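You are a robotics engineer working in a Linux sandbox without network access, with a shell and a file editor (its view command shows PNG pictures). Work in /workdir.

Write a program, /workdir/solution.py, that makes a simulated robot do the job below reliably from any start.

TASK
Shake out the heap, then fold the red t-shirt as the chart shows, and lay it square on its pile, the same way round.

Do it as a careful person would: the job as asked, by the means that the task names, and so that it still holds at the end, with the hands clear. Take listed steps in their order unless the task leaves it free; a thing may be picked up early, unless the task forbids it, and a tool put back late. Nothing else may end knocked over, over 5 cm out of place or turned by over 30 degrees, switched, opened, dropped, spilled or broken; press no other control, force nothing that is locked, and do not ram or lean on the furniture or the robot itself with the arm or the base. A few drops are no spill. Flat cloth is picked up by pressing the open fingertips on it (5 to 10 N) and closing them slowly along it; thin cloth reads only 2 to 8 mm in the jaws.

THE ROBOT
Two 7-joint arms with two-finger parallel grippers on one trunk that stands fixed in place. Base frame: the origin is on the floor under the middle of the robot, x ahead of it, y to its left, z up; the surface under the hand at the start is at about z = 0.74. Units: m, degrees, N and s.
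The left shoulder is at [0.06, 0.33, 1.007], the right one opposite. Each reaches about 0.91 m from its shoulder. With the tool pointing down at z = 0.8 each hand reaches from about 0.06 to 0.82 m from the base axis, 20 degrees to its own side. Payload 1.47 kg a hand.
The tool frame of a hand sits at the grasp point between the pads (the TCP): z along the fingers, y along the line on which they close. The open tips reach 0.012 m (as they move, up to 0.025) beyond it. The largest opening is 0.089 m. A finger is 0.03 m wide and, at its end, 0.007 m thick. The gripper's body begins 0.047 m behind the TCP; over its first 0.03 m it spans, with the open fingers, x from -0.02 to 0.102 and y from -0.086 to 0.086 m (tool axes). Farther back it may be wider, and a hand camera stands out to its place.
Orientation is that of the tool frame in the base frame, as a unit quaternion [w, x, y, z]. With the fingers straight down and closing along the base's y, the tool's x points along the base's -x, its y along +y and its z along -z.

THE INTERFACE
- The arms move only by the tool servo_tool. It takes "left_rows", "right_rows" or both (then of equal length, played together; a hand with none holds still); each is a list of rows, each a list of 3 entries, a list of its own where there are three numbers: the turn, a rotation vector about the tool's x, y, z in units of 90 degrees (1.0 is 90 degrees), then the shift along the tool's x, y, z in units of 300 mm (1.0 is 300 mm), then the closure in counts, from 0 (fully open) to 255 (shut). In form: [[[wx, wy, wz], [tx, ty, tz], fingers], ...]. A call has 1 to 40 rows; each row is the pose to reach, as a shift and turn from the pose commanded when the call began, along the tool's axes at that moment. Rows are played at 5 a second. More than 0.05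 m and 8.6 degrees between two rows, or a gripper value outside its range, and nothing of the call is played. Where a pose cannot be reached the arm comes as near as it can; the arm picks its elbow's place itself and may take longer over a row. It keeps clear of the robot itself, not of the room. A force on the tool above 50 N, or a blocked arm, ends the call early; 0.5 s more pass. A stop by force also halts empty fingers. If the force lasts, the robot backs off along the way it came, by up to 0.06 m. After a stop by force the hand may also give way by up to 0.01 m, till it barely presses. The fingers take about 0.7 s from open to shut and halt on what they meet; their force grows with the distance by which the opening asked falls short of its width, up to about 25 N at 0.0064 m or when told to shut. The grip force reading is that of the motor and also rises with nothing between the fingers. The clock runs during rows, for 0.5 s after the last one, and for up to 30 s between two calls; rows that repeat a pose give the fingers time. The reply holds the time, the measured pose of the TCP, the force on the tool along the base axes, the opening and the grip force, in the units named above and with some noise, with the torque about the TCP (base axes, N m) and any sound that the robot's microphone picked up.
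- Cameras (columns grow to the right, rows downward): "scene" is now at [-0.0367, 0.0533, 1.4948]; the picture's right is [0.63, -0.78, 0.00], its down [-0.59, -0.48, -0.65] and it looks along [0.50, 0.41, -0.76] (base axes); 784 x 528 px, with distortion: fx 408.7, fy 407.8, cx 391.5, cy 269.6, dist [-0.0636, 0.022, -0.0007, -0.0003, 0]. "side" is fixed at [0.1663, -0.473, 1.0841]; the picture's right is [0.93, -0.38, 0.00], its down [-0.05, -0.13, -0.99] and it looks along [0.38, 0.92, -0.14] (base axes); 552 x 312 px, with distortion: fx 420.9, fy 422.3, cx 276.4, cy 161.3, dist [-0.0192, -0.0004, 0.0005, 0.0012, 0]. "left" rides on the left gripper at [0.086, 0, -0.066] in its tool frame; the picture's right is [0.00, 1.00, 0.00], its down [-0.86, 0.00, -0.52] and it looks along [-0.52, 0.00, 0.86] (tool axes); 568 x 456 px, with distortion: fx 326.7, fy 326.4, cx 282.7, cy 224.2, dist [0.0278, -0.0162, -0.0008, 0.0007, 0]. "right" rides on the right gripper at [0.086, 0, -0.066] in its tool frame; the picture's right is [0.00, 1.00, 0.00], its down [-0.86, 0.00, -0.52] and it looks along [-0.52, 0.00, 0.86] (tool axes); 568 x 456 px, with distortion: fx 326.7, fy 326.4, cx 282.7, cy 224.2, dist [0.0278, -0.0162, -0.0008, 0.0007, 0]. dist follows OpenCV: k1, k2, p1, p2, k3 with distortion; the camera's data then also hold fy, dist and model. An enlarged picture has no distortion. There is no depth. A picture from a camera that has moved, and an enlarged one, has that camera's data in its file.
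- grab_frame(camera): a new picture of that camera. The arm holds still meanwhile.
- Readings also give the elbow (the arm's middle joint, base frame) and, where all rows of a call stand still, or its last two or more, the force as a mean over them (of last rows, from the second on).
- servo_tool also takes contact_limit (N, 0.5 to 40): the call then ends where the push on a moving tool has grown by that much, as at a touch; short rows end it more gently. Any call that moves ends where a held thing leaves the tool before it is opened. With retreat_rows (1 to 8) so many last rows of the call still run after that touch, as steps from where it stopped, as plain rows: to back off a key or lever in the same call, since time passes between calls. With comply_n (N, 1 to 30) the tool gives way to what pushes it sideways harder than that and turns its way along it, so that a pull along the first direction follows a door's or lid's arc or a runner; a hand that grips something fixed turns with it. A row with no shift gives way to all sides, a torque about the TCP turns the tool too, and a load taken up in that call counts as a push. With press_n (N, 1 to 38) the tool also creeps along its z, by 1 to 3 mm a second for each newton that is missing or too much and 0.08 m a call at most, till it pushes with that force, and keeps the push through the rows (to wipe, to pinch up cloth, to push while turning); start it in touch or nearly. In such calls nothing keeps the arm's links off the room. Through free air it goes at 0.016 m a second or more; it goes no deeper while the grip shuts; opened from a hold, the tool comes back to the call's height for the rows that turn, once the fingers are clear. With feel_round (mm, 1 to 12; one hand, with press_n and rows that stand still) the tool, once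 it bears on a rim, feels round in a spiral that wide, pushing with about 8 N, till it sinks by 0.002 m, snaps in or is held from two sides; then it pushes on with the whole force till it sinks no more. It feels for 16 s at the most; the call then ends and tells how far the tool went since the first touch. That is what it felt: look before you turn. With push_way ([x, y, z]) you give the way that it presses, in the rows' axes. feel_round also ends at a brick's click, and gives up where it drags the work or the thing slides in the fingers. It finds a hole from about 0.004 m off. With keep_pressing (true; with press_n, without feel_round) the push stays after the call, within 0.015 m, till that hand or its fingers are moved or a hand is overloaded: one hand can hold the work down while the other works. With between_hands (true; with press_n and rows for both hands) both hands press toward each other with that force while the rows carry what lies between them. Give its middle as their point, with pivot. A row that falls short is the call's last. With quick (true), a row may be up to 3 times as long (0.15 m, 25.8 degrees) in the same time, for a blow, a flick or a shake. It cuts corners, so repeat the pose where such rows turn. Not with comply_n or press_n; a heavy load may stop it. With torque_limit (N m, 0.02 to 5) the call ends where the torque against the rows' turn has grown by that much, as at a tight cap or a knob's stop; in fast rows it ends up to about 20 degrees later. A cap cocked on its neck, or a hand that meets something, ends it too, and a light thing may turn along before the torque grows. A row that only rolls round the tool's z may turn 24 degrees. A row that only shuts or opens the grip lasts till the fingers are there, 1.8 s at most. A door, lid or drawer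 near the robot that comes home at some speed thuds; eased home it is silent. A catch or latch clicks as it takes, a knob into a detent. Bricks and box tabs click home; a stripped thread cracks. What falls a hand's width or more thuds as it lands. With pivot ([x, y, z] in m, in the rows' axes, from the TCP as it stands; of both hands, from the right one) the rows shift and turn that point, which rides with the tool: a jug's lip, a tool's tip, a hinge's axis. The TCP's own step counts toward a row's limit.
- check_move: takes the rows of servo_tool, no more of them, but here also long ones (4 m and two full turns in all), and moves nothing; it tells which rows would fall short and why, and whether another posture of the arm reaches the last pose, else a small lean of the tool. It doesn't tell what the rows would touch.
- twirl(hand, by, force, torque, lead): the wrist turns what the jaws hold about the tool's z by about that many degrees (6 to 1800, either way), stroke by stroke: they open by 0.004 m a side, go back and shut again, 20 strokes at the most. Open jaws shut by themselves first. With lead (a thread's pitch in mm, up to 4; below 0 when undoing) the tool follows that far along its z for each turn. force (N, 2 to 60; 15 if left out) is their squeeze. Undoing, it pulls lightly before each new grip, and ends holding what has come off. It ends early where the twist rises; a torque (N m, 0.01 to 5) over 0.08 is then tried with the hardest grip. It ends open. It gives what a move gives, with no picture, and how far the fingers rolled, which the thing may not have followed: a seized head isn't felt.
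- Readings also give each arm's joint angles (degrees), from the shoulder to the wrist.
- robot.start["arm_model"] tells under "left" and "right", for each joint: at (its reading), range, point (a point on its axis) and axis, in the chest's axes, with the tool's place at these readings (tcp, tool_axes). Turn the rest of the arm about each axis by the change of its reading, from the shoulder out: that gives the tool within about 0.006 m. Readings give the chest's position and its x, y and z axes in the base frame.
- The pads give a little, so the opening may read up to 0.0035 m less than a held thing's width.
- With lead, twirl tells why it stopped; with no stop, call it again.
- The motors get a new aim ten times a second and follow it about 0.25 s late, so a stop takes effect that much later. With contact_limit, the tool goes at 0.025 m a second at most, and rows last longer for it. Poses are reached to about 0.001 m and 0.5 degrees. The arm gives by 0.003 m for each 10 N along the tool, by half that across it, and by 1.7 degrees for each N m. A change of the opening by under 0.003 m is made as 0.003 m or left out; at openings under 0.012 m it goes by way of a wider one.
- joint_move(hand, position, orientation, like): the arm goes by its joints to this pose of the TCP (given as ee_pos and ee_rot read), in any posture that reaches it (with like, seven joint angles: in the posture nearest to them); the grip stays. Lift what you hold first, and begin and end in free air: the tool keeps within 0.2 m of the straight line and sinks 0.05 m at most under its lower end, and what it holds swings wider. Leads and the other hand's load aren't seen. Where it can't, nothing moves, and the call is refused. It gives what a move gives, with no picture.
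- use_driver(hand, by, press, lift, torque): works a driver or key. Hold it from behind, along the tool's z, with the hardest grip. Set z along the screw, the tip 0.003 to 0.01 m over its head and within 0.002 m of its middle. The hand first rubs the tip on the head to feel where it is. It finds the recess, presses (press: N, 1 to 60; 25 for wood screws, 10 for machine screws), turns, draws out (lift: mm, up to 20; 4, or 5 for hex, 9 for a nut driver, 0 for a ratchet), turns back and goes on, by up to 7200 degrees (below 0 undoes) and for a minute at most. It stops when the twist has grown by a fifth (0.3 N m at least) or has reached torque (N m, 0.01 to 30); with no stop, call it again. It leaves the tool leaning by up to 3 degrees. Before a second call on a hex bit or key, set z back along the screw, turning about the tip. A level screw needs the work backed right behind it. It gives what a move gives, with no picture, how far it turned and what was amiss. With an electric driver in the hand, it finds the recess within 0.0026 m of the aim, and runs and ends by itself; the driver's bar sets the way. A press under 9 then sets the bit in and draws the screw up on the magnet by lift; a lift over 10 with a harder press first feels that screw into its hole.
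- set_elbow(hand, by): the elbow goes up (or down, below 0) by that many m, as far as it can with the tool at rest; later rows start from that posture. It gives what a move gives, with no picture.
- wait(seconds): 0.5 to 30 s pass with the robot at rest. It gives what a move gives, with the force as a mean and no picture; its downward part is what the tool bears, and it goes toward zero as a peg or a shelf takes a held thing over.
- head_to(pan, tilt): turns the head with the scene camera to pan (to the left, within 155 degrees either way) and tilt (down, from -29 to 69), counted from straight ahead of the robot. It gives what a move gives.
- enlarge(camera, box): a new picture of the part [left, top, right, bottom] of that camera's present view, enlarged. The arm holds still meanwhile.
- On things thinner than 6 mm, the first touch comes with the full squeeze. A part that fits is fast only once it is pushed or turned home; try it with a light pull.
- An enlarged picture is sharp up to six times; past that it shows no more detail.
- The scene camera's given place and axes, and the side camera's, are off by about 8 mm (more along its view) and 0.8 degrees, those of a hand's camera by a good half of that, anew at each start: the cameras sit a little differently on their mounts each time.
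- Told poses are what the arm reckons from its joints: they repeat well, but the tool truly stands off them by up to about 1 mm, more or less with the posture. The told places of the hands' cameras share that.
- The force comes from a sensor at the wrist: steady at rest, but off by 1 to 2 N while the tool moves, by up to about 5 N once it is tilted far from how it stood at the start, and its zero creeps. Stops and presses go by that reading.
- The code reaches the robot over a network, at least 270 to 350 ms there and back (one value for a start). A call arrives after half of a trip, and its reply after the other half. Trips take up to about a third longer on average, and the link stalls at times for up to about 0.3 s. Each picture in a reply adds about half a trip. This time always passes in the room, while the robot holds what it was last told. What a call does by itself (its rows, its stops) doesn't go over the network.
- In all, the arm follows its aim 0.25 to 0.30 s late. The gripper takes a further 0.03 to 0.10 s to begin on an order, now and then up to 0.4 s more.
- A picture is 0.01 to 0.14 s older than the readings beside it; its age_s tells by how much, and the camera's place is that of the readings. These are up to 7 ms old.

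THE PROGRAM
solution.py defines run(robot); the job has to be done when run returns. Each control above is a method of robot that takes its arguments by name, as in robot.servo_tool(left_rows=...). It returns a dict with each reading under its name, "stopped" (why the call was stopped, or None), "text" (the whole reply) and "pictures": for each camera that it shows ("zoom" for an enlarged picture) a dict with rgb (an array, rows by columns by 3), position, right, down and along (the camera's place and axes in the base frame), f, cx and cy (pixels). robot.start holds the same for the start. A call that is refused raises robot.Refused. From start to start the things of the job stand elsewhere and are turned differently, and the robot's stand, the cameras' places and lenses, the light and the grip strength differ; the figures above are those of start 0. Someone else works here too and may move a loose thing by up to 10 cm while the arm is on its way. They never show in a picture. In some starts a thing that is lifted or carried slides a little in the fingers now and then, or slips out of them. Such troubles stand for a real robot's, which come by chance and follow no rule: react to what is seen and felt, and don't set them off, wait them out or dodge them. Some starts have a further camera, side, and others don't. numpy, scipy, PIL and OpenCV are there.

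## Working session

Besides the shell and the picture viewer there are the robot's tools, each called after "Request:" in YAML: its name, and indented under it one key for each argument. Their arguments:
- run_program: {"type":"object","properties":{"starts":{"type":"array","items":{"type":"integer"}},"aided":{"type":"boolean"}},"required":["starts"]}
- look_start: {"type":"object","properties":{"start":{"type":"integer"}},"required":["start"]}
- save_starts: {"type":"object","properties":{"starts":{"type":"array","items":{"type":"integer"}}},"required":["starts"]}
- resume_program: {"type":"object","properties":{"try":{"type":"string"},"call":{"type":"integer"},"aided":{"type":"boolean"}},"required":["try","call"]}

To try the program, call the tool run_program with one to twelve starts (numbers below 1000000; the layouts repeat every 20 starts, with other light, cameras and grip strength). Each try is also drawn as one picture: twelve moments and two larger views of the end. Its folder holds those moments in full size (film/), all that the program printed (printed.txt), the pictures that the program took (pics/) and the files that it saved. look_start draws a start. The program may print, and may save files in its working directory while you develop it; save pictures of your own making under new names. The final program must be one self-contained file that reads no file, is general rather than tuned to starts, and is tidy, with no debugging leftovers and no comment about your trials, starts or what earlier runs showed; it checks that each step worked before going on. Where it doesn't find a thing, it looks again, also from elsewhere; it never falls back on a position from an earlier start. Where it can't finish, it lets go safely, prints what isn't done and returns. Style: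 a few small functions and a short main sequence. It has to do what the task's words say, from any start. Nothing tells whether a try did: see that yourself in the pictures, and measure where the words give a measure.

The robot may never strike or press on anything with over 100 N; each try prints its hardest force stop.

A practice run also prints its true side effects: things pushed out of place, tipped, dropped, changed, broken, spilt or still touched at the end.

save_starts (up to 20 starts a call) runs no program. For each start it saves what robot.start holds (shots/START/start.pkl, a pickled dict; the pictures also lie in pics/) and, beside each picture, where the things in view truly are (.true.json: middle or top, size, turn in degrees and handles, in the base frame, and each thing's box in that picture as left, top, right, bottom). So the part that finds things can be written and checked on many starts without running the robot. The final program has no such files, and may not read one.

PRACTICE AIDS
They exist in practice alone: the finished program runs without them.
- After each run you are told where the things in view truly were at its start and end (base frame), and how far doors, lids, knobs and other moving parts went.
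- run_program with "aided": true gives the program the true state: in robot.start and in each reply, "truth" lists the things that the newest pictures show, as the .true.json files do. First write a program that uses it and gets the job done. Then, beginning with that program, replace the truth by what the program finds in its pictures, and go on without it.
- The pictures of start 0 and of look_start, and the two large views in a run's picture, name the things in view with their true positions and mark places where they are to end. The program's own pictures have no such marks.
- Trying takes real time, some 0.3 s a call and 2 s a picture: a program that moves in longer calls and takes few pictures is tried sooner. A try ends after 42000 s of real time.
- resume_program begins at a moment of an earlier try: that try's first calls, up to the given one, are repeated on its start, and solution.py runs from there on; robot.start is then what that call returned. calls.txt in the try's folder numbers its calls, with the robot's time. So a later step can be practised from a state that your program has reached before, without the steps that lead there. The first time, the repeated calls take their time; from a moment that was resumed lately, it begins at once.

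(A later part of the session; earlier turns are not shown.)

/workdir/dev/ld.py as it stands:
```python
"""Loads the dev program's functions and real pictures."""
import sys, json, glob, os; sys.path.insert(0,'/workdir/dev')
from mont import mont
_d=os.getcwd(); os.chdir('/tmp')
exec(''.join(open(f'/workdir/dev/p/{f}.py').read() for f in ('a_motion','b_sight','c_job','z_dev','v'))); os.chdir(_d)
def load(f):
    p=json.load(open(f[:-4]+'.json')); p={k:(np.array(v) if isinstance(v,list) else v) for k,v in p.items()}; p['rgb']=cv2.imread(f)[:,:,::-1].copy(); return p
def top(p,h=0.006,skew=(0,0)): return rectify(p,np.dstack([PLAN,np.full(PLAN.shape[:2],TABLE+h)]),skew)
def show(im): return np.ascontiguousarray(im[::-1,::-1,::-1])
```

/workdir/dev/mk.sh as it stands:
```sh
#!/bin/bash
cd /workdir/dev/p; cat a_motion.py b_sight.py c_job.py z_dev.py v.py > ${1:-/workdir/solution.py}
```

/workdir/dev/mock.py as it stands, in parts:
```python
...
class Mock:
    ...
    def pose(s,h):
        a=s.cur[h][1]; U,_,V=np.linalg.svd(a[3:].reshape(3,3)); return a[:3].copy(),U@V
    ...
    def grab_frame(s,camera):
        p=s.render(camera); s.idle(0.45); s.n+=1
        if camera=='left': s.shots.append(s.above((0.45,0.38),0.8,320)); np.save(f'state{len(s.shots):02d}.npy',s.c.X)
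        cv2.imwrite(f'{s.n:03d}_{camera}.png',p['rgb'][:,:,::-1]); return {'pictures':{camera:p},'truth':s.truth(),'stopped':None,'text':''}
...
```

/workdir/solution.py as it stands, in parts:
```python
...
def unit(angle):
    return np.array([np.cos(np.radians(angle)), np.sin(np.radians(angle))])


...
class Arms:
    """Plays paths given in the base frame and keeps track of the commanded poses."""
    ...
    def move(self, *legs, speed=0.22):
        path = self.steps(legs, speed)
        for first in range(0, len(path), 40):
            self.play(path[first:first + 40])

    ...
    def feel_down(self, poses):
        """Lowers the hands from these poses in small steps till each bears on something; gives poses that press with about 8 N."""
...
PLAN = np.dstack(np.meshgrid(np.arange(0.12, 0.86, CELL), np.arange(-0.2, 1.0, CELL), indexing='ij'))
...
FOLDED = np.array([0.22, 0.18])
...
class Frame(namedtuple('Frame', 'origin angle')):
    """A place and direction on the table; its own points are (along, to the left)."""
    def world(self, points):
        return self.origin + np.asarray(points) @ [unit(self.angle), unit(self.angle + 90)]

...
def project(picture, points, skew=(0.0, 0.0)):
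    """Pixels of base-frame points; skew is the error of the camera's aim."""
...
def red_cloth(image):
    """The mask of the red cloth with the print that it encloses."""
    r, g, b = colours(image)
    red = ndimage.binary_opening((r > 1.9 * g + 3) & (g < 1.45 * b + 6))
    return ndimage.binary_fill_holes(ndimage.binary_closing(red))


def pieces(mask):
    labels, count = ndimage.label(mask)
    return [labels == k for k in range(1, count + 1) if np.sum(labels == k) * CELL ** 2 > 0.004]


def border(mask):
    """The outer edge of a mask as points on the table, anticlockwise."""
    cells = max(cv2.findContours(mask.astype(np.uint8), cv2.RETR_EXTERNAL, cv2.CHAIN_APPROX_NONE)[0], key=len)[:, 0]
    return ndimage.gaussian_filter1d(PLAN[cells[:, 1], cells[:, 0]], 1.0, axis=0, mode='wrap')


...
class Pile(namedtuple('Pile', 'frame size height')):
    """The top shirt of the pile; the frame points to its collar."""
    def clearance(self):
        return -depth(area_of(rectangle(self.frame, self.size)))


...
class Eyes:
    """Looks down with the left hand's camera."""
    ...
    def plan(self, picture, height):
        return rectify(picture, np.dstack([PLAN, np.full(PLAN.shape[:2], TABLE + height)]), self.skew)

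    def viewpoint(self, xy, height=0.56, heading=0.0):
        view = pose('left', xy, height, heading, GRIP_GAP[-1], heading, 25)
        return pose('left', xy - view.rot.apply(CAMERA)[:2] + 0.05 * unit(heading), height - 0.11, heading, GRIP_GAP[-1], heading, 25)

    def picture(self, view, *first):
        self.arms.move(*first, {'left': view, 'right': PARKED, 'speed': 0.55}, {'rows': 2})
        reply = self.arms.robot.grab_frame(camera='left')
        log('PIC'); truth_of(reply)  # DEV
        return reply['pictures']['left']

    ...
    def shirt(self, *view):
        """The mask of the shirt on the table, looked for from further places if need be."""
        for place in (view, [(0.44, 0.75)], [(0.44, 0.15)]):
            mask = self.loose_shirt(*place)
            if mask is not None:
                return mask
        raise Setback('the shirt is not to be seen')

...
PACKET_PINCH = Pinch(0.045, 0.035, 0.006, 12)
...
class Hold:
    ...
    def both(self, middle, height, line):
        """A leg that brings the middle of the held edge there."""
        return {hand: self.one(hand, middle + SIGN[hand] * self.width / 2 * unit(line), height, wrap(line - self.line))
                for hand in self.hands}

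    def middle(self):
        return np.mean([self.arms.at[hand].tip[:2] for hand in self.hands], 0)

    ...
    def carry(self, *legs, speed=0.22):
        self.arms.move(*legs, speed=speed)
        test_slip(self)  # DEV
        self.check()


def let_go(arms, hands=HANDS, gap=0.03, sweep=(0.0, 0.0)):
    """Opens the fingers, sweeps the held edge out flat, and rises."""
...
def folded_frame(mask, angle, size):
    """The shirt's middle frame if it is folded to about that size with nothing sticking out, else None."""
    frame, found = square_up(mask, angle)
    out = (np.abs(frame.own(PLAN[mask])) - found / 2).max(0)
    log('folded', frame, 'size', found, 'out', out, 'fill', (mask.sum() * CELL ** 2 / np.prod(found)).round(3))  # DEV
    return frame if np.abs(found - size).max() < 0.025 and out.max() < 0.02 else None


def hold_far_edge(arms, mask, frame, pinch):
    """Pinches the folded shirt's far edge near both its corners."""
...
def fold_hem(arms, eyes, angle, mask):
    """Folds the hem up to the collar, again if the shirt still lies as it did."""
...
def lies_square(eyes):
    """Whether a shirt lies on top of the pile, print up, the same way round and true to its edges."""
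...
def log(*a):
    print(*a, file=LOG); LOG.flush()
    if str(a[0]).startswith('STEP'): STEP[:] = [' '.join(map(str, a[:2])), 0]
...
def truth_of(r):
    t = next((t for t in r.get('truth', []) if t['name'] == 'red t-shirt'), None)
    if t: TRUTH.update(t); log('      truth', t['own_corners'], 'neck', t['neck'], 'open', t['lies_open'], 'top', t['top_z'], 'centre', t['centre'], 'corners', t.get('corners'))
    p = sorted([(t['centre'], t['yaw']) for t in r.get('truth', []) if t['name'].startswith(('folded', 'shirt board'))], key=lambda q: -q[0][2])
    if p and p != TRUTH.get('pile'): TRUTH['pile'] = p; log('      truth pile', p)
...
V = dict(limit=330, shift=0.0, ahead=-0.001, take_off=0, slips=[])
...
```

View /workdir/dev/m1.png

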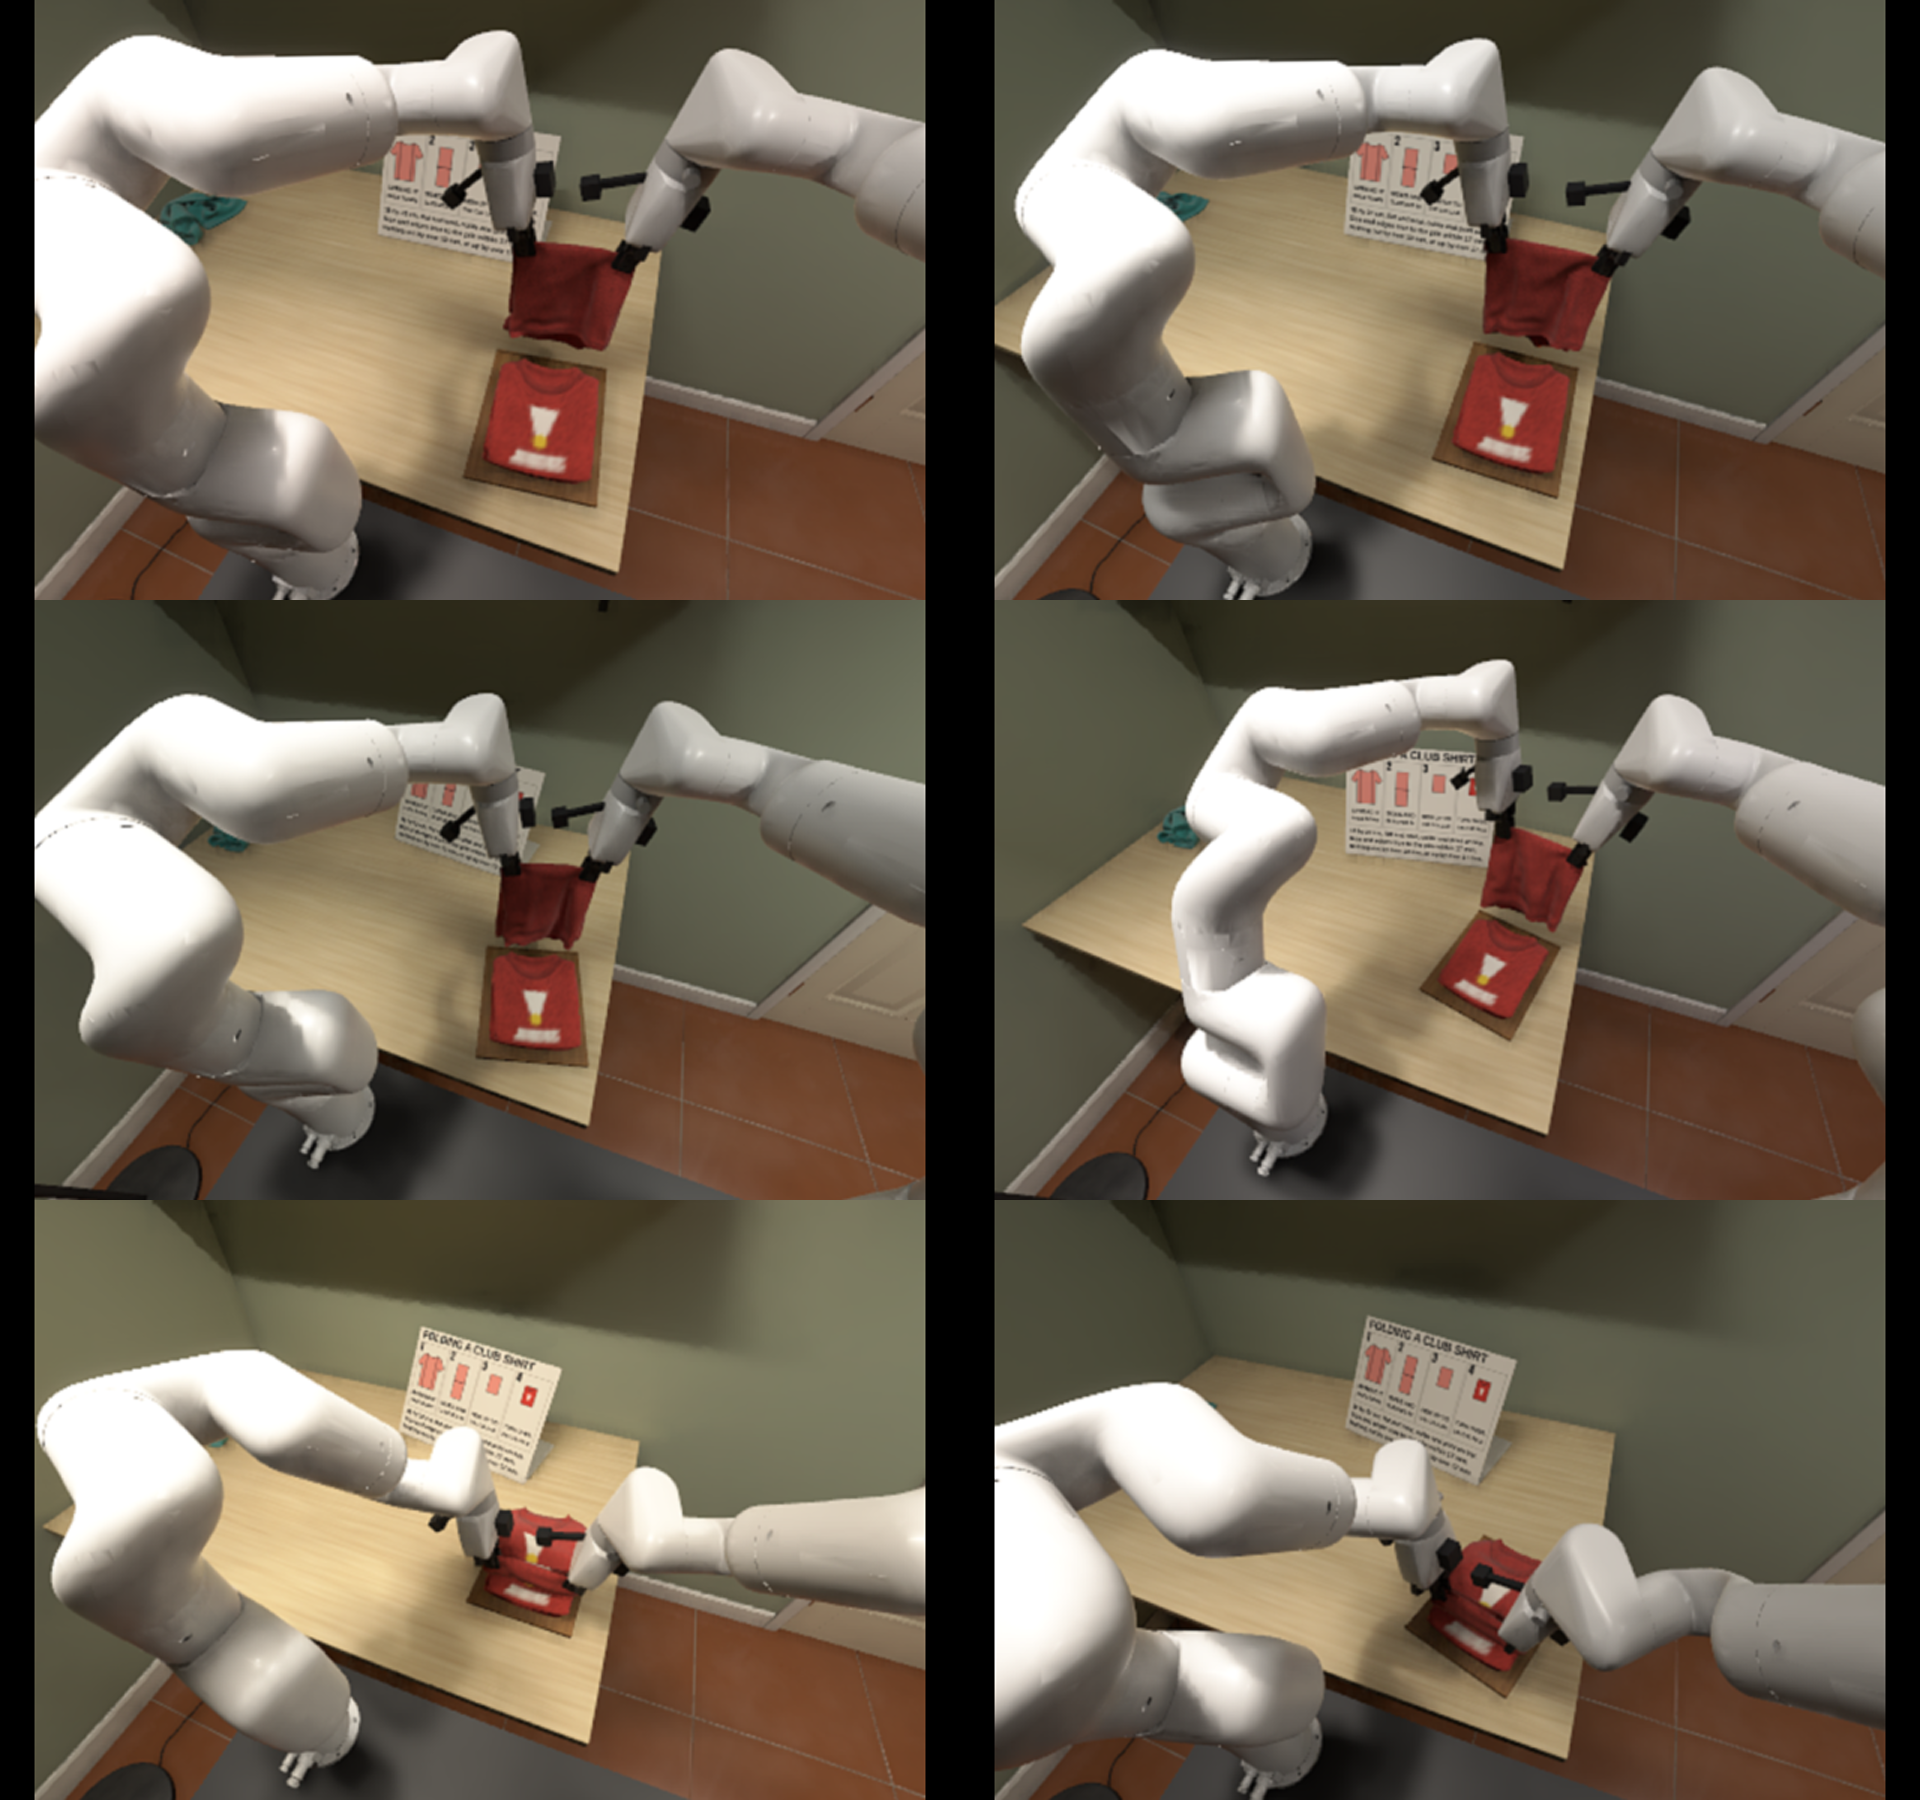

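```bash
cd /workdir; grep -v "truth" runs/013_start58/log.txt | awk '/^STEP side 1/{on=1} on' | sed '/^STEP end/q' | cut -c1-200 | grep -v "n2  |" | head -70; grep -m1 "^pile" runs/013_start58/log.txt;  grep grab runs/013_start58/calls.txt | head -20 | tr '\n' ';'; cat dev/tv.py
```

```text
STEP side 1 Frame(origin=array([0.238, 0.5  ]), angle=np.float64(-22.09618510403519)) line 0.086
  t120.4 r2561 n11 {'quick': True} |l [0.428 0.655 0.759] e1 F[0.2, -0.2, 0.5] o0.0296 q[-3, 33, -44, 114, 33, 54, -88]
  t126.0 r2686 n4  |l [0.423 0.64  0.742] e1 F[0.5, 1.0, 2.9] o0.0029 q[-2, 33, -43, 117, 34, 50, -88]
fold_in [0.118 0.219] [ 0.118 -0.027]
  t129.0 r2774 n11  |l [0.337 0.43  0.748] e1 F[0.4, -0.2, 1.0] o0.0029 q[27, -11, -52, 164, -22, 25, -26]
  t132.1 r2841 n9  |l [0.329 0.409 0.874] e1 F[0.3, -0.3, 0.3] o0.03 q[19, -41, -35, 158, -26, 60, -17]
  t134.2 r2846 n6 {'quick': True} |l [0.431 0.459 1.255] e1 F[-0.2, -0.2, 0.0] o0.0887 q[21, -33, -27, 101, -12, 84, -6] |r [ 0.4  -0.22  1.07] e0 F[0.2, -0.1, 0.2] o0.0887 q[-11, -26, 23, 121, 10, 84
PIC
   widths 1 [97, 96, 94, 93, 92, 93, 94, 96, 96, 96, 95, 96, 96, 97] ends -0.004 0.435
   widths -1 [118, 164, 200, 188, 186, 153, 151, 151, 151, 150, 150, 149, 147, 146] ends -0.004 0.435
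STEP side -1 Frame(origin=array([0.233, 0.488]), angle=np.float64(-20.63770817288606)) line 0.08149999999999999
  t138.1 r2867 n11 {'quick': True} |l [0.28  0.273 0.759] e1 F[0.0, 0.1, 0.0] o0.0304 q[24, -22, -5, 173, -18, 34, 13]
  t143.0 r3023 n4  |l [0.285 0.287 0.745] e2 F[-0.7, -1.6, 5.7] o0.004 q[20, -18, -7, 174, -21, 28, 12]
fold_in [ 0.118 -0.189] [0.118 0.006]
  t145.8 r3124 n9  |l [0.346 0.452 0.754] e1 F[-0.1, -0.7, 0.9] o0.004 q[15, -7, -40, 161, -11, 25, -36]
  t149.7 r3228 n9  |l [0.354 0.473 0.874] e1 F[0.0, -0.3, -0.2] o0.0296 q[10, -28, -35, 151, -19, 54, -31]
  t152.6 r3234 n6 {'quick': True} |l [0.43  0.462 1.256] e2 F[-0.3, -0.2, 0.1] o0.0887 q[10, -31, -22, 101, -6, 83, -12] |r [ 0.4  -0.22  1.07] e0 F[-0.2, -0.2, -0.1] o0.0887 q[-11, -26, 22, 121, 10, 
PIC
   widths 1 [94, 93, 91, 89, 89, 91, 93, 93, 94, 94, 93, 93, 92, 93] ends -0.007 0.431
   widths -1 [86, 86, 86, 90, 89, 89, 88, 89, 89, 99, 116, 130, 143, 83] ends -0.007 0.431
  t156.3 r3251 n11 {'quick': True} |l [0.541 0.235 0.758] e2 F[0.0, -0.4, -0.1] o0.03 q[21, 20, -8, 125, -10, 35, 2]
  t159.4 r3308 n4  |l [0.548 0.249 0.746] e1 F[-0.1, -0.1, -0.1] o0.0021 q[19, 22, -8, 124, -9, 33, -1]
fold_in [ 0.375 -0.137] [ 0.409 -0.039]
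  t161.8 r3376 n7  |l [0.608 0.311 0.749] e1 F[-0.6, -0.3, 1.1] o0.0021 q[5, 30, -4, 110, 3, 40, -20]
  t164.8 r3438 n9  |l [0.615 0.333 0.874] e1 F[-0.1, -0.2, -0.3] o0.03 q[4, 20, -4, 103, 2, 58, -22]
  t166.9 r3444 n6 {'quick': True} |l [0.431 0.461 1.255] e1 F[0.0, -0.5, -0.1] o0.0883 q[-5, -28, -13, 102, 2, 82, -18] |r [ 0.4   -0.22   1.069] e1 F[-0.2, 0.1, -0.1] o0.0887 q[-11, -26, 23, 121, 10,
PIC
   widths 1 [93, 93, 91, 90, 90, 92, 94, 95, 95, 95, 93, 93, 92, 92] ends -0.007 0.435
   widths -1 [86, 87, 86, 89, 89, 88, 87, 88, 89, 90, 93, 94, 93, 94] ends -0.007 0.435
STEP hem fold
folded Frame(origin=array([0.439, 0.414]), angle=np.float64(-21.919084073905076)) size [0.427 0.183] out [0.01  0.003] fill 0.995
spots [array([0.217, 0.068]), array([ 0.215, -0.07 ])]
  t170.9 r3468 n12 {'quick': True} |l [0.658 0.4   0.763] e3 F[0.0, -0.4, 0.2] o0.0365 q[-7, 53, -3, 66, 8, 77, 56] |r [0.606 0.271 0.766] e2 F[0.2, 0.0, 0.6] o0.0359 q[27, 69, 31, 60, -17, 28, -11]
  t177.4 r3641 n4  |l [0.646 0.406 0.748] e2 F[0.6, -0.8, 3.5] o0.004 q[-8, 50, -3, 73, 9, 72, 54] |r [0.591 0.28  0.75 ] e1 F[0.6, -0.3, 2.6] o0.0032 q[29, 69, 30, 62, -17, 25, -10]
  t181.4 r3805 n16  |l [0.312 0.538 0.762] e2 F[0.3, -0.8, 0.6] o0.0021 q[-31, 10, -14, 138, 14, 54, 14] |r [0.264 0.413 0.763] e1 F[0.2, -0.1, 1.5] o0.0032 q[60, 61, 22, 65, -22, 37, 29]
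  t184.3 r3910 n9  |l [0.298 0.558 0.872] e2 F[0.0, -0.6, 0.2] o0.03 q[-33, -3, -16, 132, 7, 73, 18] |r [0.244 0.408 0.876] e1 F[0.0, 0.1, 0.6] o0.03 q[60, 49, 25, 67, -19, 47, 30]
STEP packet
  t187.8 r3919 n9 {'quick': True} |l [0.411 0.2   1.255] e1 F[0.0, -0.3, 0.3] o0.0883 q[-7, -33, 19, 103, 5, 84, 13] |r [ 0.403 -0.22   1.07 ] e3 F[-0.4, 0.2, -0.1] o0.0887 q[13, -22, 4, 120, 1, 83, -
PIC
  t190.6 r3927 n7 {'quick': True} |l [0.434 0.069 1.185] e1 F[0.0, -0.6, 0.4] o0.0883 q[19, -13, 4, 99, 23, 82, -62] |r [ 0.4  -0.22  1.07] e0 F[-0.3, 0.0, 0.1] o0.0887 q[13, -24, 4, 121, 2, 82, -4]
PIC
  t194.1 r3936 n10 {'quick': True} |l [0.439 0.086 1.185] e1 F[-0.2, 0.0, -0.2] o0.0883 q[-18, -8, 59, 88, -18, 94, 85] |r [ 0.4  -0.22  1.07] e0 F[0.0, -0.1, 0.5] o0.0887 q[13, -24, 4, 121, 2, 83, -3
PIC
pile Pile(frame=Frame(origin=array([0.434, 0.078]), angle=np.float64(12.528810501098633)), size=array([0.218, 0.18 ]), height=np.float64(0.04836755504411483)) skew [-0.003  0.006]
  t196.9 r3945 n6 {'quick': True} |l [0.369 0.42  1.134] e2 F[-0.2, -0.2, 0.1] o0.0883 q[2, -52, -14, 136, -8, 70, -8] |r [ 0.4  -0.22  1.07] e0 F[0.1, 0.0, -0.3] o0.0887 q[13, -24, 4, 121, 2, 82, -4]
PIC
folded Frame(origin=array([0.349, 0.451]), angle=np.float64(-21.419084073905076)) size [0.216 0.194] out [0.008 0.002] fill 0.985
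STEP turn
spots [array([0.105, 0.073]), array([ 0.108, -0.073])]
  t201.3 r3979 n12 {'quick': True} |l [0.461 0.484 0.768] e1 F[0.2, -0.1, 0.0] o0.0445 q[-12, 22, -11, 118, 6, 58, 42] |r [0.41  0.35  0.769] e1 F[-0.5, -0.4, 0.4] o0.0445 q[46, 62, 23, 61, -5, 43, -1
  t208.3 r4213 n4  |l [0.443 0.492 0.752] e3 F[1.1, -1.3, 3.8] o0.008 q[-13, 22, -11, 122, 6, 54, 40] |r [0.392 0.356 0.753] e3 F[1.1, -0.3, 3.2] o0.0072 q[48, 62, 22, 64, -6, 40, -10]
packet held [ 0.072 -0.   ] hang 0.18829084361068765 track Frame(origin=array([0.362, 0.062]), angle=np.float64(11.344517256737646))
  t213.6 r4383 n22  |l [0.542 0.173 1.036] e2 F[0.1, -1.0, -0.4] o0.0076 q[-5, 0, 17, 104, 13, 71, 109] |r [0.57  0.028 1.035] e2 F[-0.1, 0.7, 0.0] o0.0072 q[18, 27, 18, 69, 4, 80, -67]
  t217.1 r4553 n12  |l [0.348 0.134 0.826] e0 F[0.1, -0.7, 0.1] o0.0076 q[7, -19, 24, 158, 32, 34, 105] |r [ 0.377 -0.01   0.827] e1 F[0.0, 0.4, 0.1] o0.0072 q[18, 3, 23, 137, 18, 35, -73]
  t229.4 r5194 n9  |l [0.312 0.135 0.875] e1 F[-0.4, -0.3, -0.4] o0.0395 q[9, -35, 23, 160, 31, 48, 110] |r [ 0.344 -0.025  0.876] e1 F[-0.1, 0.1, 0.4] o0.0401 q[18, -10, 23, 141, 22, 44, -74]
STEP end
pile Pile(frame=Frame(origin=array([0.429, 0.07 ]), angle=np.float64(12.044848442077637)), size=array([0.216, 0.179]), height=np.float64(0.05190588113016714)) skew [-0.003  0.007]
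5 10.4 s grab_frame;7 13.2 s grab_frame;9 16.6 s grab_frame;11 19.3 s grab_frame;28 54.8 s grab_frame;42 86.2 s grab_frame;53 117.0 s grab_frame;62 134.6 s grab_frame;70 153.0 s grab_frame;77 167.2 s grab_frame;86 188.1 s grab_frame;88 191.0 s grab_frame;90 194.4 s grab_frame;92 197.3 s grab_frame;93 197.8 s grab_frame;111 232.2 s grab_frame;112 232.8 s grab_frame;113 233.3 s grab_frame;126 261.4 s grab_frame;133 282.0 s grab_frame;"""Top views: tv.py cols width box pics..."""
import sys; sys.path.insert(0,'/workdir/dev')
from ld import *
def tv(f,box=(0.17,0.77,0.15,0.78),z=0.006,res=0.001):
    G=np.dstack(np.meshgrid(np.arange(box[1],box[0],-res),np.arange(box[3],box[2],-res),indexing='ij')); im=rectify(load(f),np.dstack([G,np.full(G.shape[:2],TABLE+z)]))[:,:,::-1].copy()
    m=np.percentile(im,97); im=np.clip(255*(im/m)**0.8*0.92,0,255).astype(np.uint8)
    for x in np.arange(-0.2,1.1,0.1):
        for y in np.arange(-0.2,1.1,0.1): cv2.circle(im,(int((box[3]-y)/res),int((box[1]-x)/res)),2,(255,80,0),-1)
    return im
if __name__=='__main__':
    fs=sys.argv[4:]; box=(0.17,0.77,0.15,0.78) if sys.argv[3]=='-' else eval(sys.argv[3])
    mont([tv(f,box[:4],*box[4:]) for f in fs],'/workdir/dev/m1.png',int(sys.argv[1]),int(sys.argv[2]),[f.replace('runs/','').replace('/pics','').replace('_left.png','').replace('start','s') for f in fs])
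```

```bash
cd /workdir; grep -n "truth pile\|^pile\|^STEP" runs/013_start58/log.txt | cut -c1-170 | head -40; for d in runs/013_start*; do echo $d $(grep "truth pile" $d/log.txt | sed 's/.*pile \[(\(\[[^]]*\], [-0-9.]*\).*/\1/' | uniq | tr '\n' '|'); done
```

```text
6:      truth pile [([0.426, 0.069, 0.779], -77.0), ([0.437, 0.081, 0.758], -80.0), ([0.43, 0.074, 0.746], -78.0)]
13:pile Pile(frame=Frame(origin=array([0.429, 0.07 ]), angle=np.float64(12.044848442077637)), size=array([0.216, 0.179]), height=np.float64(0.05190588113016714)) skew [-0
18:STEP shake_by_ends0 {'left': (array([0.374, 0.527]), -61), 'right': (array([0.492, 0.317]), 91)}
45:STEP shake_by_ends1 {'left': (array([0.62 , 0.756]), -86), 'right': (array([0.562, 0.307]), 84)}
66:STEP lay_by_hem2 {'left': (array([0.385, 0.725]), -9), 'right': (array([0.342, 0.455]), -9)}
81:STEP side 1 Frame(origin=array([0.238, 0.5  ]), angle=np.float64(-22.09618510403519)) line 0.086
95:STEP side -1 Frame(origin=array([0.233, 0.488]), angle=np.float64(-20.63770817288606)) line 0.08149999999999999
117:      truth pile [([0.432, 0.077, 0.779], -77.0), ([0.442, 0.089, 0.758], -79.0)]
120:STEP hem fold
130:STEP packet
140:pile Pile(frame=Frame(origin=array([0.434, 0.078]), angle=np.float64(12.528810501098633)), size=array([0.218, 0.18 ]), height=np.float64(0.04836755504411483)) skew [-
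146:STEP turn
165:STEP end
172:STEP take_off
188:STEP trail0 {'left': (array([0.579, 0.32 ]), 159)}
197:STEP shake_by_ends1 {'left': (array([0.327, 0.646]), -63), 'right': (array([0.468, 0.285]), 116)}
217:STEP turn_round2 {'left': (array([0.63 , 0.548]), 161), 'right': (array([0.386, 0.326]), 24)}
247:STEP shake_by_ends3 {'left': (array([0.654, 0.628]), -146), 'right': (array([0.414, 0.266]), 57)}
runs/013_start40 [0.465, 0.06, 0.779], -86.0|
runs/013_start41 [0.392, 0.055, 0.779], -74.0|
runs/013_start43 [0.352, 0.03, 0.779], -89.0|
runs/013_start44 [0.466, 0.052, 0.779], -91.0|
runs/013_start46 [0.403, 0.077, 0.779], -106.0|
runs/013_start48 [0.482, 0.077, 0.779], -101.0|
runs/013_start49 [0.391, 0.067, 0.779], -83.0|
runs/013_start51 [0.38, 0.059, 0.779], -99.0|
runs/013_start54 [0.419, 0.039, 0.779], -87.0|
runs/013_start55 [0.495, 0.072, 0.779], -90.0|
runs/013_start56 [0.357, 0.061, 0.779], -100.0|
runs/013_start58 [0.426, 0.069, 0.779], -77.0|[0.432, 0.077, 0.779], -77.0|
```

```bash
cd /workdir; sed -n 104,119p runs/013_start58/log.txt | cut -c1-200; cat runs/013_start58/printed.txt | tail -20 | cut -c1-300; ls runs/013_start58/film; python3 - <<'EOF'
import json,glob
f=sorted(glob.glob('/workdir/shots/*/pics/*scene.true.json'))[0]
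for t in json.load(open(f)): print({k:v for k,v in t.items() if k not in('box',)})
EOF
```

```text
PIC
      truth [[0.652, 0.41, 0.747], [0.553, 0.221, 0.746], [0.325, 0.495, 0.763], [0.305, 0.438, 0.76]] neck [0.237, 0.482, 0.742] open 0.56 top 0.78 centre [0.423, 0.423, 0.748] corners [[0.208, 0.435
   widths 1 [94, 93, 91, 89, 89, 91, 93, 93, 94, 94, 93, 93, 92, 93] ends -0.007 0.431
   widths -1 [86, 86, 86, 90, 89, 89, 88, 89, 89, 99, 116, 130, 143, 83] ends -0.007 0.431
  t156.3 r3251 n11 {'quick': True} |l [0.541 0.235 0.758] e2 F[0.0, -0.4, -0.1] o0.03 q[21, 20, -8, 125, -10, 35, 2]
  t157.7 r3271 n2  |l [0.543 0.235 0.747] e2 F[-2.8, 0.3, 5.5] o0.03 q[21, 22, -7, 124, -9, 33, 1]
  t159.4 r3308 n4  |l [0.548 0.249 0.746] e1 F[-0.1, -0.1, -0.1] o0.0021 q[19, 22, -8, 124, -9, 33, -1]
fold_in [ 0.375 -0.137] [ 0.409 -0.039]
  t161.8 r3376 n7  |l [0.608 0.311 0.749] e1 F[-0.6, -0.3, 1.1] o0.0021 q[5, 30, -4, 110, 3, 40, -20]
  t164.8 r3438 n9  |l [0.615 0.333 0.874] e1 F[-0.1, -0.2, -0.3] o0.03 q[4, 20, -4, 103, 2, 58, -22]
  t166.9 r3444 n6 {'quick': True} |l [0.431 0.461 1.255] e1 F[0.0, -0.5, -0.1] o0.0883 q[-5, -28, -13, 102, 2, 82, -18] |r [ 0.4   -0.22   1.069] e1 F[-0.2, 0.1, -0.1] o0.0887 q[-11, -26, 23, 121, 10,
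PIC
      truth [[0.653, 0.404, 0.747], [0.622, 0.303, 0.751], [0.326, 0.495, 0.763], [0.305, 0.438, 0.76]] neck [0.237, 0.482, 0.742] open 0.53 top 0.78 centre [0.425, 0.423, 0.748] corners [[0.208, 0.43
      truth pile [([0.432, 0.077, 0.779], -77.0), ([0.442, 0.089, 0.758], -79.0)]
   widths 1 [93, 93, 91, 90, 90, 92, 94, 95, 95, 95, 93, 93, 92, 92] ends -0.007 0.435
   widths -1 [86, 87, 86, 89, 89, 88, 87, 88, 89, 90, 93, 94, 93, 94] ends -0.007 0.435
00_0s.png
01_25s.png
02_44s.png
03_71s.png
04_97s.png
05_120s.png
06_156s.png
07_184s.png
08_229s.png
09_277s.png
10_328s.png
11_402s.pngTraceback (most recent call last):
  File "<stdin>", line 3, in <module>
AttributeError: 'str' object has no attribute 'items'
```

```bash
cd /workdir; python3 - <<'EOF'
import json,glob,cv2
f=sorted(glob.glob('/workdir/shots/*/pics/*scene.true.json'))[0]
d=json.load(open(f)); print(d.keys())
for k,v in d.items():
    if isinstance(v,list):
        for t in v: print({k:v for k,v in t.items() if k not in('box',)} if isinstance(t,dict) else t)
im=cv2.imread('runs/013_start58/film/06_156s.png'); cv2.imwrite('dev/m1.png',cv2.resize(im[100:340,220:560],None,fx=4,fy=4,interpolation=cv2.INTER_CUBIC))
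EOF
```

```text
dict_keys(['time_s', 'things'])
{'name': 'red t-shirt', 'centre': [0.443, 0.434, 0.772], 'corners': [[0.342, 0.485, 0.744], [0.491, 0.317, 0.748], [0.541, 0.39, 0.742], [0.372, 0.534, 0.744]], 'top_z': 0.851, 'own_corners': [[0.364, 0.43, 0.741], [0.436, 0.439, 0.741], [0.492, 0.336, 0.741], [0.388, 0.511, 0.741]], 'lies_open': 0.2, 'neck': [0.527, 0.412, 0.745]}
{'name': 'folded red t-shirt', 'centre': [0.465, 0.06, 0.779], 'size': [0.189, 0.229, 0.021], 'yaw': -86.0, 'tilt': 0, 'foot_top_z': [0.769, 0.79]}
{'name': 'folded red t-shirt', 'centre': [0.477, 0.066, 0.758], 'size': [0.189, 0.229, 0.021], 'yaw': -89.0, 'tilt': 0, 'foot_top_z': [0.746, 0.77]}
{'name': 'shirt board', 'centre': [0.47, 0.065, 0.746], 'size': [0.22, 0.27, 0.012], 'yaw': -87.0, 'tilt': 0, 'foot_top_z': [0.74, 0.752]}
```

View /workdir/dev/m1.png

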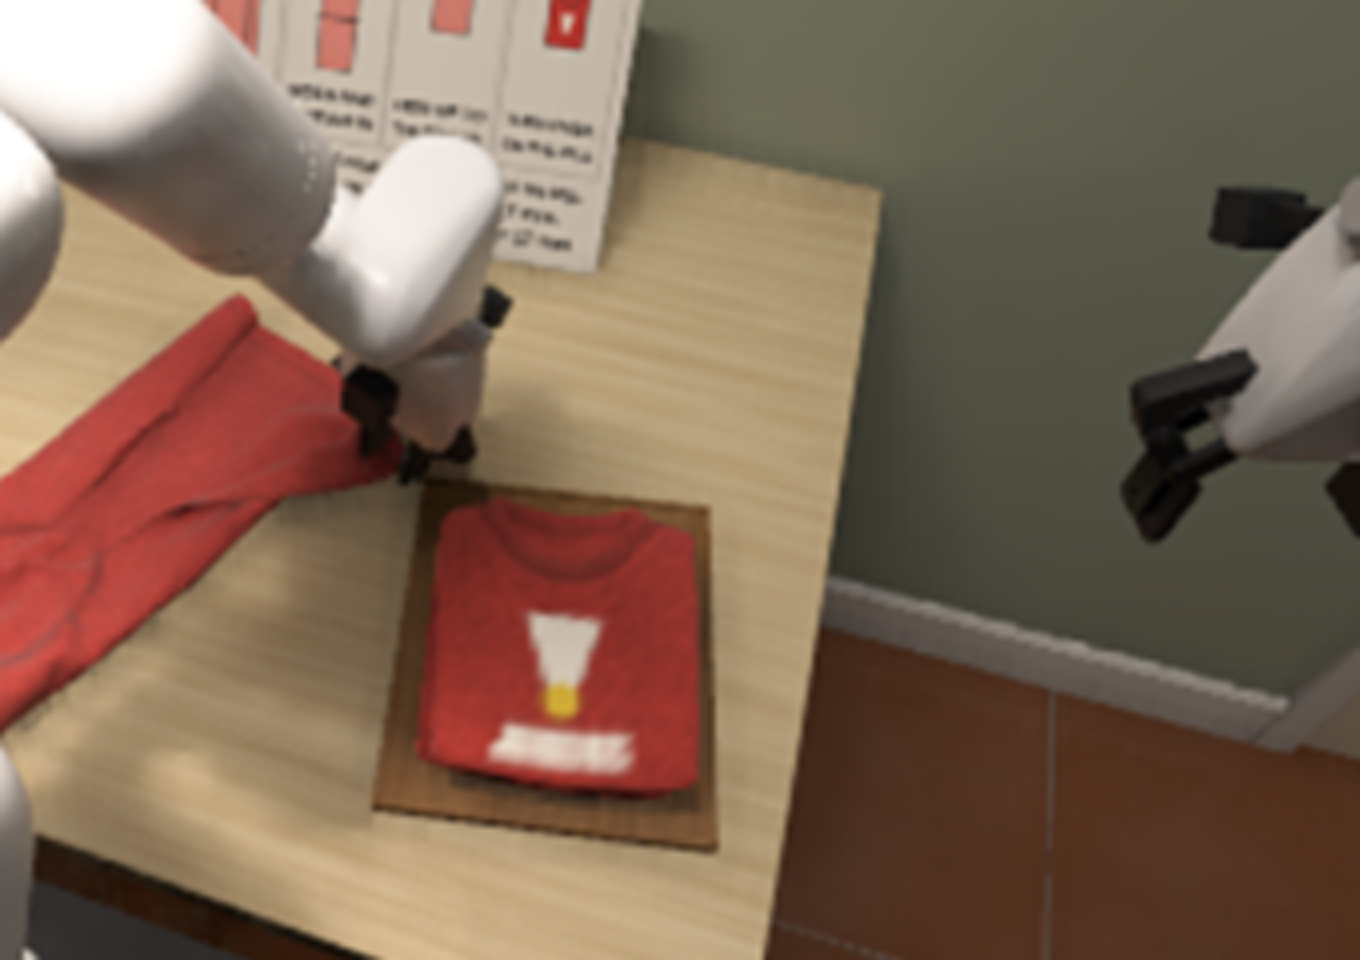

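```bash
cd /workdir; mkdir -p dev/old/p5 && cp dev/p/*.py dev/old/p5/; cat > dev/p/x.py <<'EOF'

def shot(arms, label, at, cams=('scene', 'side', 'left', 'right')):
    log('SHOT', label)
    for cam in cams:
        r = arms.robot.grab_frame(camera=cam)
        if cam == 'scene':
            truth_of(r)
            c = project(r['pictures'][cam], np.array(at))
            l, t = int(np.clip(c[0] - 130, 0, 520)), int(np.clip(c[1] - 100, 0, 320))
            arms.robot.enlarge(camera=cam, box=[l, t, l + 260, t + 200])

def x_turn(arms, pile, frame, mask):
    collar = frame.own(PLAN[mask])[:, 0].min()
    hold = hold_far_edge(arms, mask, frame, PACKET_PINCH)
    start, inward = hold.middle(), -unit(frame.angle)
    held = frame.own(start)
    hang, line = held[0] - collar, pile.frame.angle + 180 - hold.line + frame.angle
    track = Frame(pile.frame.world((V['ahead'] - held[0], held[1])), line - 90)
    log('packet held', held, 'hang', hang, 'track', track)
    def leg(s, height):
        return hold.both(track.world((s, 0.0)), pile.height + height, line)
    mid = lambda: np.r_[hold.middle(), arms.at['left'].tip[2] - 0.08]
    hold.carry(hold.both(start + 0.015 * inward, 0.07, hold.line), hold.both(start + 0.08 * inward, 0.19, hold.line),
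               hold.both(start + 0.1 * inward, 0.31, hold.line))
    shot(arms, 'lifted', mid())
    hold.carry(leg(hang + 0.01, hang + 0.055), {'rows': 2})
    shot(arms, 'hanging', mid())
    hold.carry(leg(hang + 0.01, hang + 0.005), leg(0.58 * hang, 0.78 * hang), speed=0.16)
    shot(arms, 'touched', mid())
    hold.carry(leg(0.2 * hang, 0.38 * hang), leg(0.0, 0.035), speed=0.16)
    shot(arms, 'laid', np.r_[pile.frame.origin, 0.8], ('scene', 'side'))
    arms.feel_down(leg(0.0, 0.03))
    let_go(arms, gap=0.04, sweep=-0.035 * unit(track.angle))

def x_tuck(arms, eyes):
    pile = eyes.pile
    image = eyes.plan(eyes.picture(eyes.viewpoint(pile.frame.origin, 0.55)), pile.height + 0.012)
    on_pile = pile.clearance() < 0
    mask = max(pieces(red_cloth(image)), key=lambda piece: np.sum(piece & on_pile), default=on_pile)
    own = pile.frame.own(border(mask)); s, y = own[np.argmin(own[:, 1])]
    log('tuck', s, y)
    def at(y, h): return {'right': pose('right', pile.frame.world((s, y)), pile.height + h, pile.frame.angle)}
    arms.move({**at(y - 0.025, 0.1), 'speed': 0.5}, at(y - 0.025, -0.004))
    arms.move(at(-0.105, -0.004), at(-0.1, 0.003), at(-0.085, 0.003), {'rows': 1}, speed=0.06)
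    shot(arms, 'tucked', np.r_[pile.frame.origin, 0.8], ('scene', 'side'))
    arms.move(at(-0.125, 0.005), at(-0.125, 0.1), speed=0.15)

def run(robot):
    arms = Arms(robot); eyes = Eyes(arms)
    eyes.pile = Pile(Frame(np.array([0.433, 0.078]), 12.7), np.array([0.218, 0.18]), 0.0495); eyes.skew = np.array([-0.003, 0.006])
    mask = eyes.shirt()
    fold_hem(arms, eyes, -21.0, mask)
    mask = eyes.shirt((0.36, 0.42), 0.5, 0.012)
    frame = folded_frame(mask, -21.0, FOLDED)
    log('STEP turn')
    x_turn(arms, eyes.pile, frame, mask)
    log('STEP end')
    lies_square(eyes)
    shot(arms, 'end', np.r_[eyes.pile.frame.origin, 0.8], ('scene', 'side'))
    x_tuck(arms, eyes)
    lies_square(eyes)
    shot(arms, 'end', np.r_[eyes.pile.frame.origin, 0.8], ('scene', 'side'))
EOF
bash dev/mk.sh; cat dev/p/x.py >> solution.py; python3 -c "import ast;ast.parse(open('solution.py').read())"; cat dev/mock.py | head -80
```

```text
"""Stand-in robot + cloth + cameras for development."""
import sys, os, pickle, json, runpy, time, numpy as np, cv2
sys.path.insert(0,'/workdir/dev')
from kin import *
from cloth import *
from scipy.spatial.transform import Slerp
H=('left','right')
GS=[0,80,130,170,210,255]
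ext=lambda g:float(np.interp(g,GS,[0.0122,0.0208,0.0237,0.0249,0.0253,0.0245])); opn=lambda g:float(np.interp(g,GS,[0.089,0.061,0.0435,0.0296,0.0155,0]))
g_of=lambda o:float(np.interp(-o,[-0.089,-0.061,-0.0435,-0.0296,-0.0155,0],GS))
def rz(a): return Rot.from_euler('z',a,degrees=True).as_matrix()
def texture():
    t=np.zeros((2,450,480,3),np.uint8); t[:]=(178,52,46); px=lambda p:np.int32(np.round(np.array(p)*[1000,-1000]+[240,10]))
    for k in (0,1):
        cv2.line(t[k],px((-.15,-.407)),px((.15,-.407)),(150,40,38),2); cv2.ellipse(t[k],px((0,0)),(62,55 if k==0 else 30),0,0,180,(150,40,38),2)
    cv2.fillPoly(t[0],[px([(-.023,-.085),(.023,-.085),(.01,-.137),(-.01,-.137)])],(225,210,195)); cv2.circle(t[0],px((0,-.147)),11,(205,165,50),-1)
    cv2.putText(t[0],'JUNIORS',px((-.042,-.192)),0,0.66,(220,195,180),3); return t
TEX=texture()
BOXT=i32([[0,1,3],[0,3,2],[4,5,7],[4,7,6],[0,1,5],[0,5,4],[2,3,7],[2,7,6],[0,2,6],[0,6,4],[1,3,7],[1,7,5]]); BOXV=np.array([[x,y,z] for z in(-1,1) for y in(-1,1) for x in(-1,1)],float)
def heap(c,seed):
    rng=np.random.default_rng(seed); X=c.P*[1,1,c.h*0.55]+[0,0.17,0.003]; like=seed<100
    if seed>=200:
        if seed%2: X=X*[-1,1,-1]+[0,0,0.006]
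        return (X+[0,0.04,0])@rz(-105).T+[0.02,0.05,0]
    if seed%2 and not like: X=X*[-1,1,-1]+[0,0,0.006]
    c.set(X+ORG); c.boxes([]); go=lambda n:[c.advance() for _ in range(n)]
    if like:
        ks=[np.linalg.norm(c.P[:,:2]-[k*0.2,-0.146+rng.uniform(-.02,.02)],axis=1)<0.016 for k in(-1,1)]
        for v,n in (((-0.01,0,0.3),120),((0,0,0),40),((-0.005,0.02,-0.3),112)):
            for k,m in zip((-1,1),ks): c.w[m]=0; c.kv[m,:3]=np.array(v)*[k,1,1]
            go(n)
    else:
        k=np.linalg.norm(c.P[:,:2]-[rng.uniform(-.1,.1),rng.uniform(-.3,-.1)],axis=1)<0.012; c.w[k]=0
        for v,n in ((0.3,110),(-0.25,100)): c.kv[k,2]=v; go(n)
    c.w[:]=1; c.kv[:]=0; go(100)
    X=c.X-ORG; X[:,:2]-=X[:,:2].mean(0); return X@rz(120).T
class Refused(Exception): pass
class Mock:
    Refused=Refused
    def __init__(s,i,seed=0,turn=None,state=None,slip=0,**kw):
        s.rng=np.random.default_rng(i*100+seed); s.start=pickle.load(open(f'/workdir/shots/{i%20}/start.pkl','rb')); s.pics0=s.start['pictures']; s.slip=slip
        s.things=json.load(open(f'/workdir/shots/{i%20}/pics/000_scene.true.json'))['things']
        s.pile=[t for t in s.things if t['name'].startswith(('folded','shirt board'))]
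        s.c=Cloth(**{**dict(bend=0.012),**kw}); s.t=0; s.n=0; s.head=s.start['head pan, tilt']; s.head0=list(s.head); s.film=[]; s.maxf=0; s.calm=0; s.busy=0
        if state is None:
            f=f'/workdir/dev/heap{seed}.npy'
            if not os.path.exists(f): np.save(f,heap(s.c,seed))
            if turn is None: turn=0
            state=np.load(f)@rz(turn).T+[0.44,0.43,0.74]
        s.c.set(state)
        s.q={h:np.array(s.start[h+'_joint angles']) for h in H}; s.cmd={h:fk(h,s.q[h]) for h in H}; s.cur={h:[np.r_[s.cmd[h][0],s.cmd[h][1].ravel()]]*2 for h in H}
        s.g={h:0. for h in H}; s.gc={h:0. for h in H}; s.held={h:None for h in H}; s.under={h:None for h in H}; s.gmax={h:255 for h in H}; s.fb={}
        s.cerr={k:(s.rng.normal(0,0.0025,3),Rot.from_rotvec(s.rng.normal(0,0.0045,3)).as_matrix()) for k in('left','right','scene','side')}
        s.pb=[(np.array(t['centre'])*[1,1,0]+[0,0,np.mean(t['foot_top_z'])],rz(t['yaw']),np.r_[t['size'][:2],np.ptp(t['foot_top_z'])]/2,np.zeros(3),0.6,True) for t in s.pile]
        s.start.update(s.reply()); s.start['pictures']={k:s.render(k) for k in s.pics0}
    def pose(s,h):
        a=s.cur[h][1]; U,_,V=np.linalg.svd(a[3:].reshape(3,3)); return a[:3].copy(),U@V
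    def fingers(s,h):
        p,R=s.pose(h); o=opn(s.g[h]); L=ext(s.g[h])
        return [(p+R@[0,k*(o/2+0.0035),L-0.025],R,np.array([0.014,0.0035,0.025])) for k in(-1,1)]
    def ground(s,p):
        z=0.74
        for o,R,hs,*_ in s.pb:
            if np.all(np.abs((p-o)@R)[:2]<hs[:2]): z=max(z,o[2]+hs[2])
        return z
    def low(s,h):
        pts=np.concatenate([o+(BOXV[4:]*hs)@R.T for o,R,hs in s.fingers(h)]); return min(p[2]-s.ground(p) for p in pts)
    def layers(s,ids):
        if not len(ids): return 0
        from scipy.sparse.csgraph import connected_components
        P=s.c.P[ids]*[1,1,0.1]; return connected_components(np.linalg.norm(P[:,None]-P,axis=2)<0.02)[0]
    def tick(s,aim):
        c=s.c; dt=0.01; s.t+=dt; X=None; bs=list(s.pb); c.kv[:]=0; near=False; c.lift=None
        for h in H:
            a,b=s.cur[h]; a=a+(np.r_[aim[h][0],aim[h][1].ravel()]-a)*0.1; b=b+(a-b)*0.1; s.cur[h]=[a,b]
            if X is None: X=c.X
            if s.held[h] is None and np.abs(X-b[:3]).max(1).min()>0.09:
                s.g[h]+=np.clip(s.gc[h]-s.g[h],-3.6,3.6); s.fb[h]=None
                if b[2]<0.83: s.maxf=max(s.maxf,-s.low(h)*3300)
                continue
```

Request:
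resume_program:
  try: "013_start58"
  call: 77
  aided: true

```text
start 58: the program ran to its end; ended at 251 s after 65 calls; force stops 0; side effects: none; picture: runs/014_start58/film.png
truly, at the start (base frame, m): red t-shirt middle [0.443, 0.434, 0.772], its own corners (two of the hem, then the upper outer ends) [[0.364, 0.43, 0.741], [0.436, 0.439, 0.741], [0.492, 0.336, 0.741], [0.388, 0.511, 0.741]], the middle of its top edge [0.527, 0.412, 0.745], 20% lying open; folded red t-shirt middle [0.426, 0.069, 0.779], turned -77.0 degrees; folded red t-shirt middle [0.437, 0.081, 0.758], turned -80.0 degrees; shirt board middle [0.43, 0.074, 0.746], turned -78.0 degrees
truly, at the end (base frame, m): red t-shirt middle [0.412, 0.071, 0.802], its own corners (two of the hem, then the upper outer ends) [[0.445, 0.156, 0.798], [0.479, 0.02, 0.794], [0.47, 0.103, 0.791], [0.482, 0.06, 0.798]], the middle of its top edge [0.542, 0.103, 0.79], 32% lying open; folded red t-shirt middle [0.427, 0.082, 0.779], turned -71.0 degrees; folded red t-shirt middle [0.442, 0.089, 0.758], turned -79.0 degrees
```

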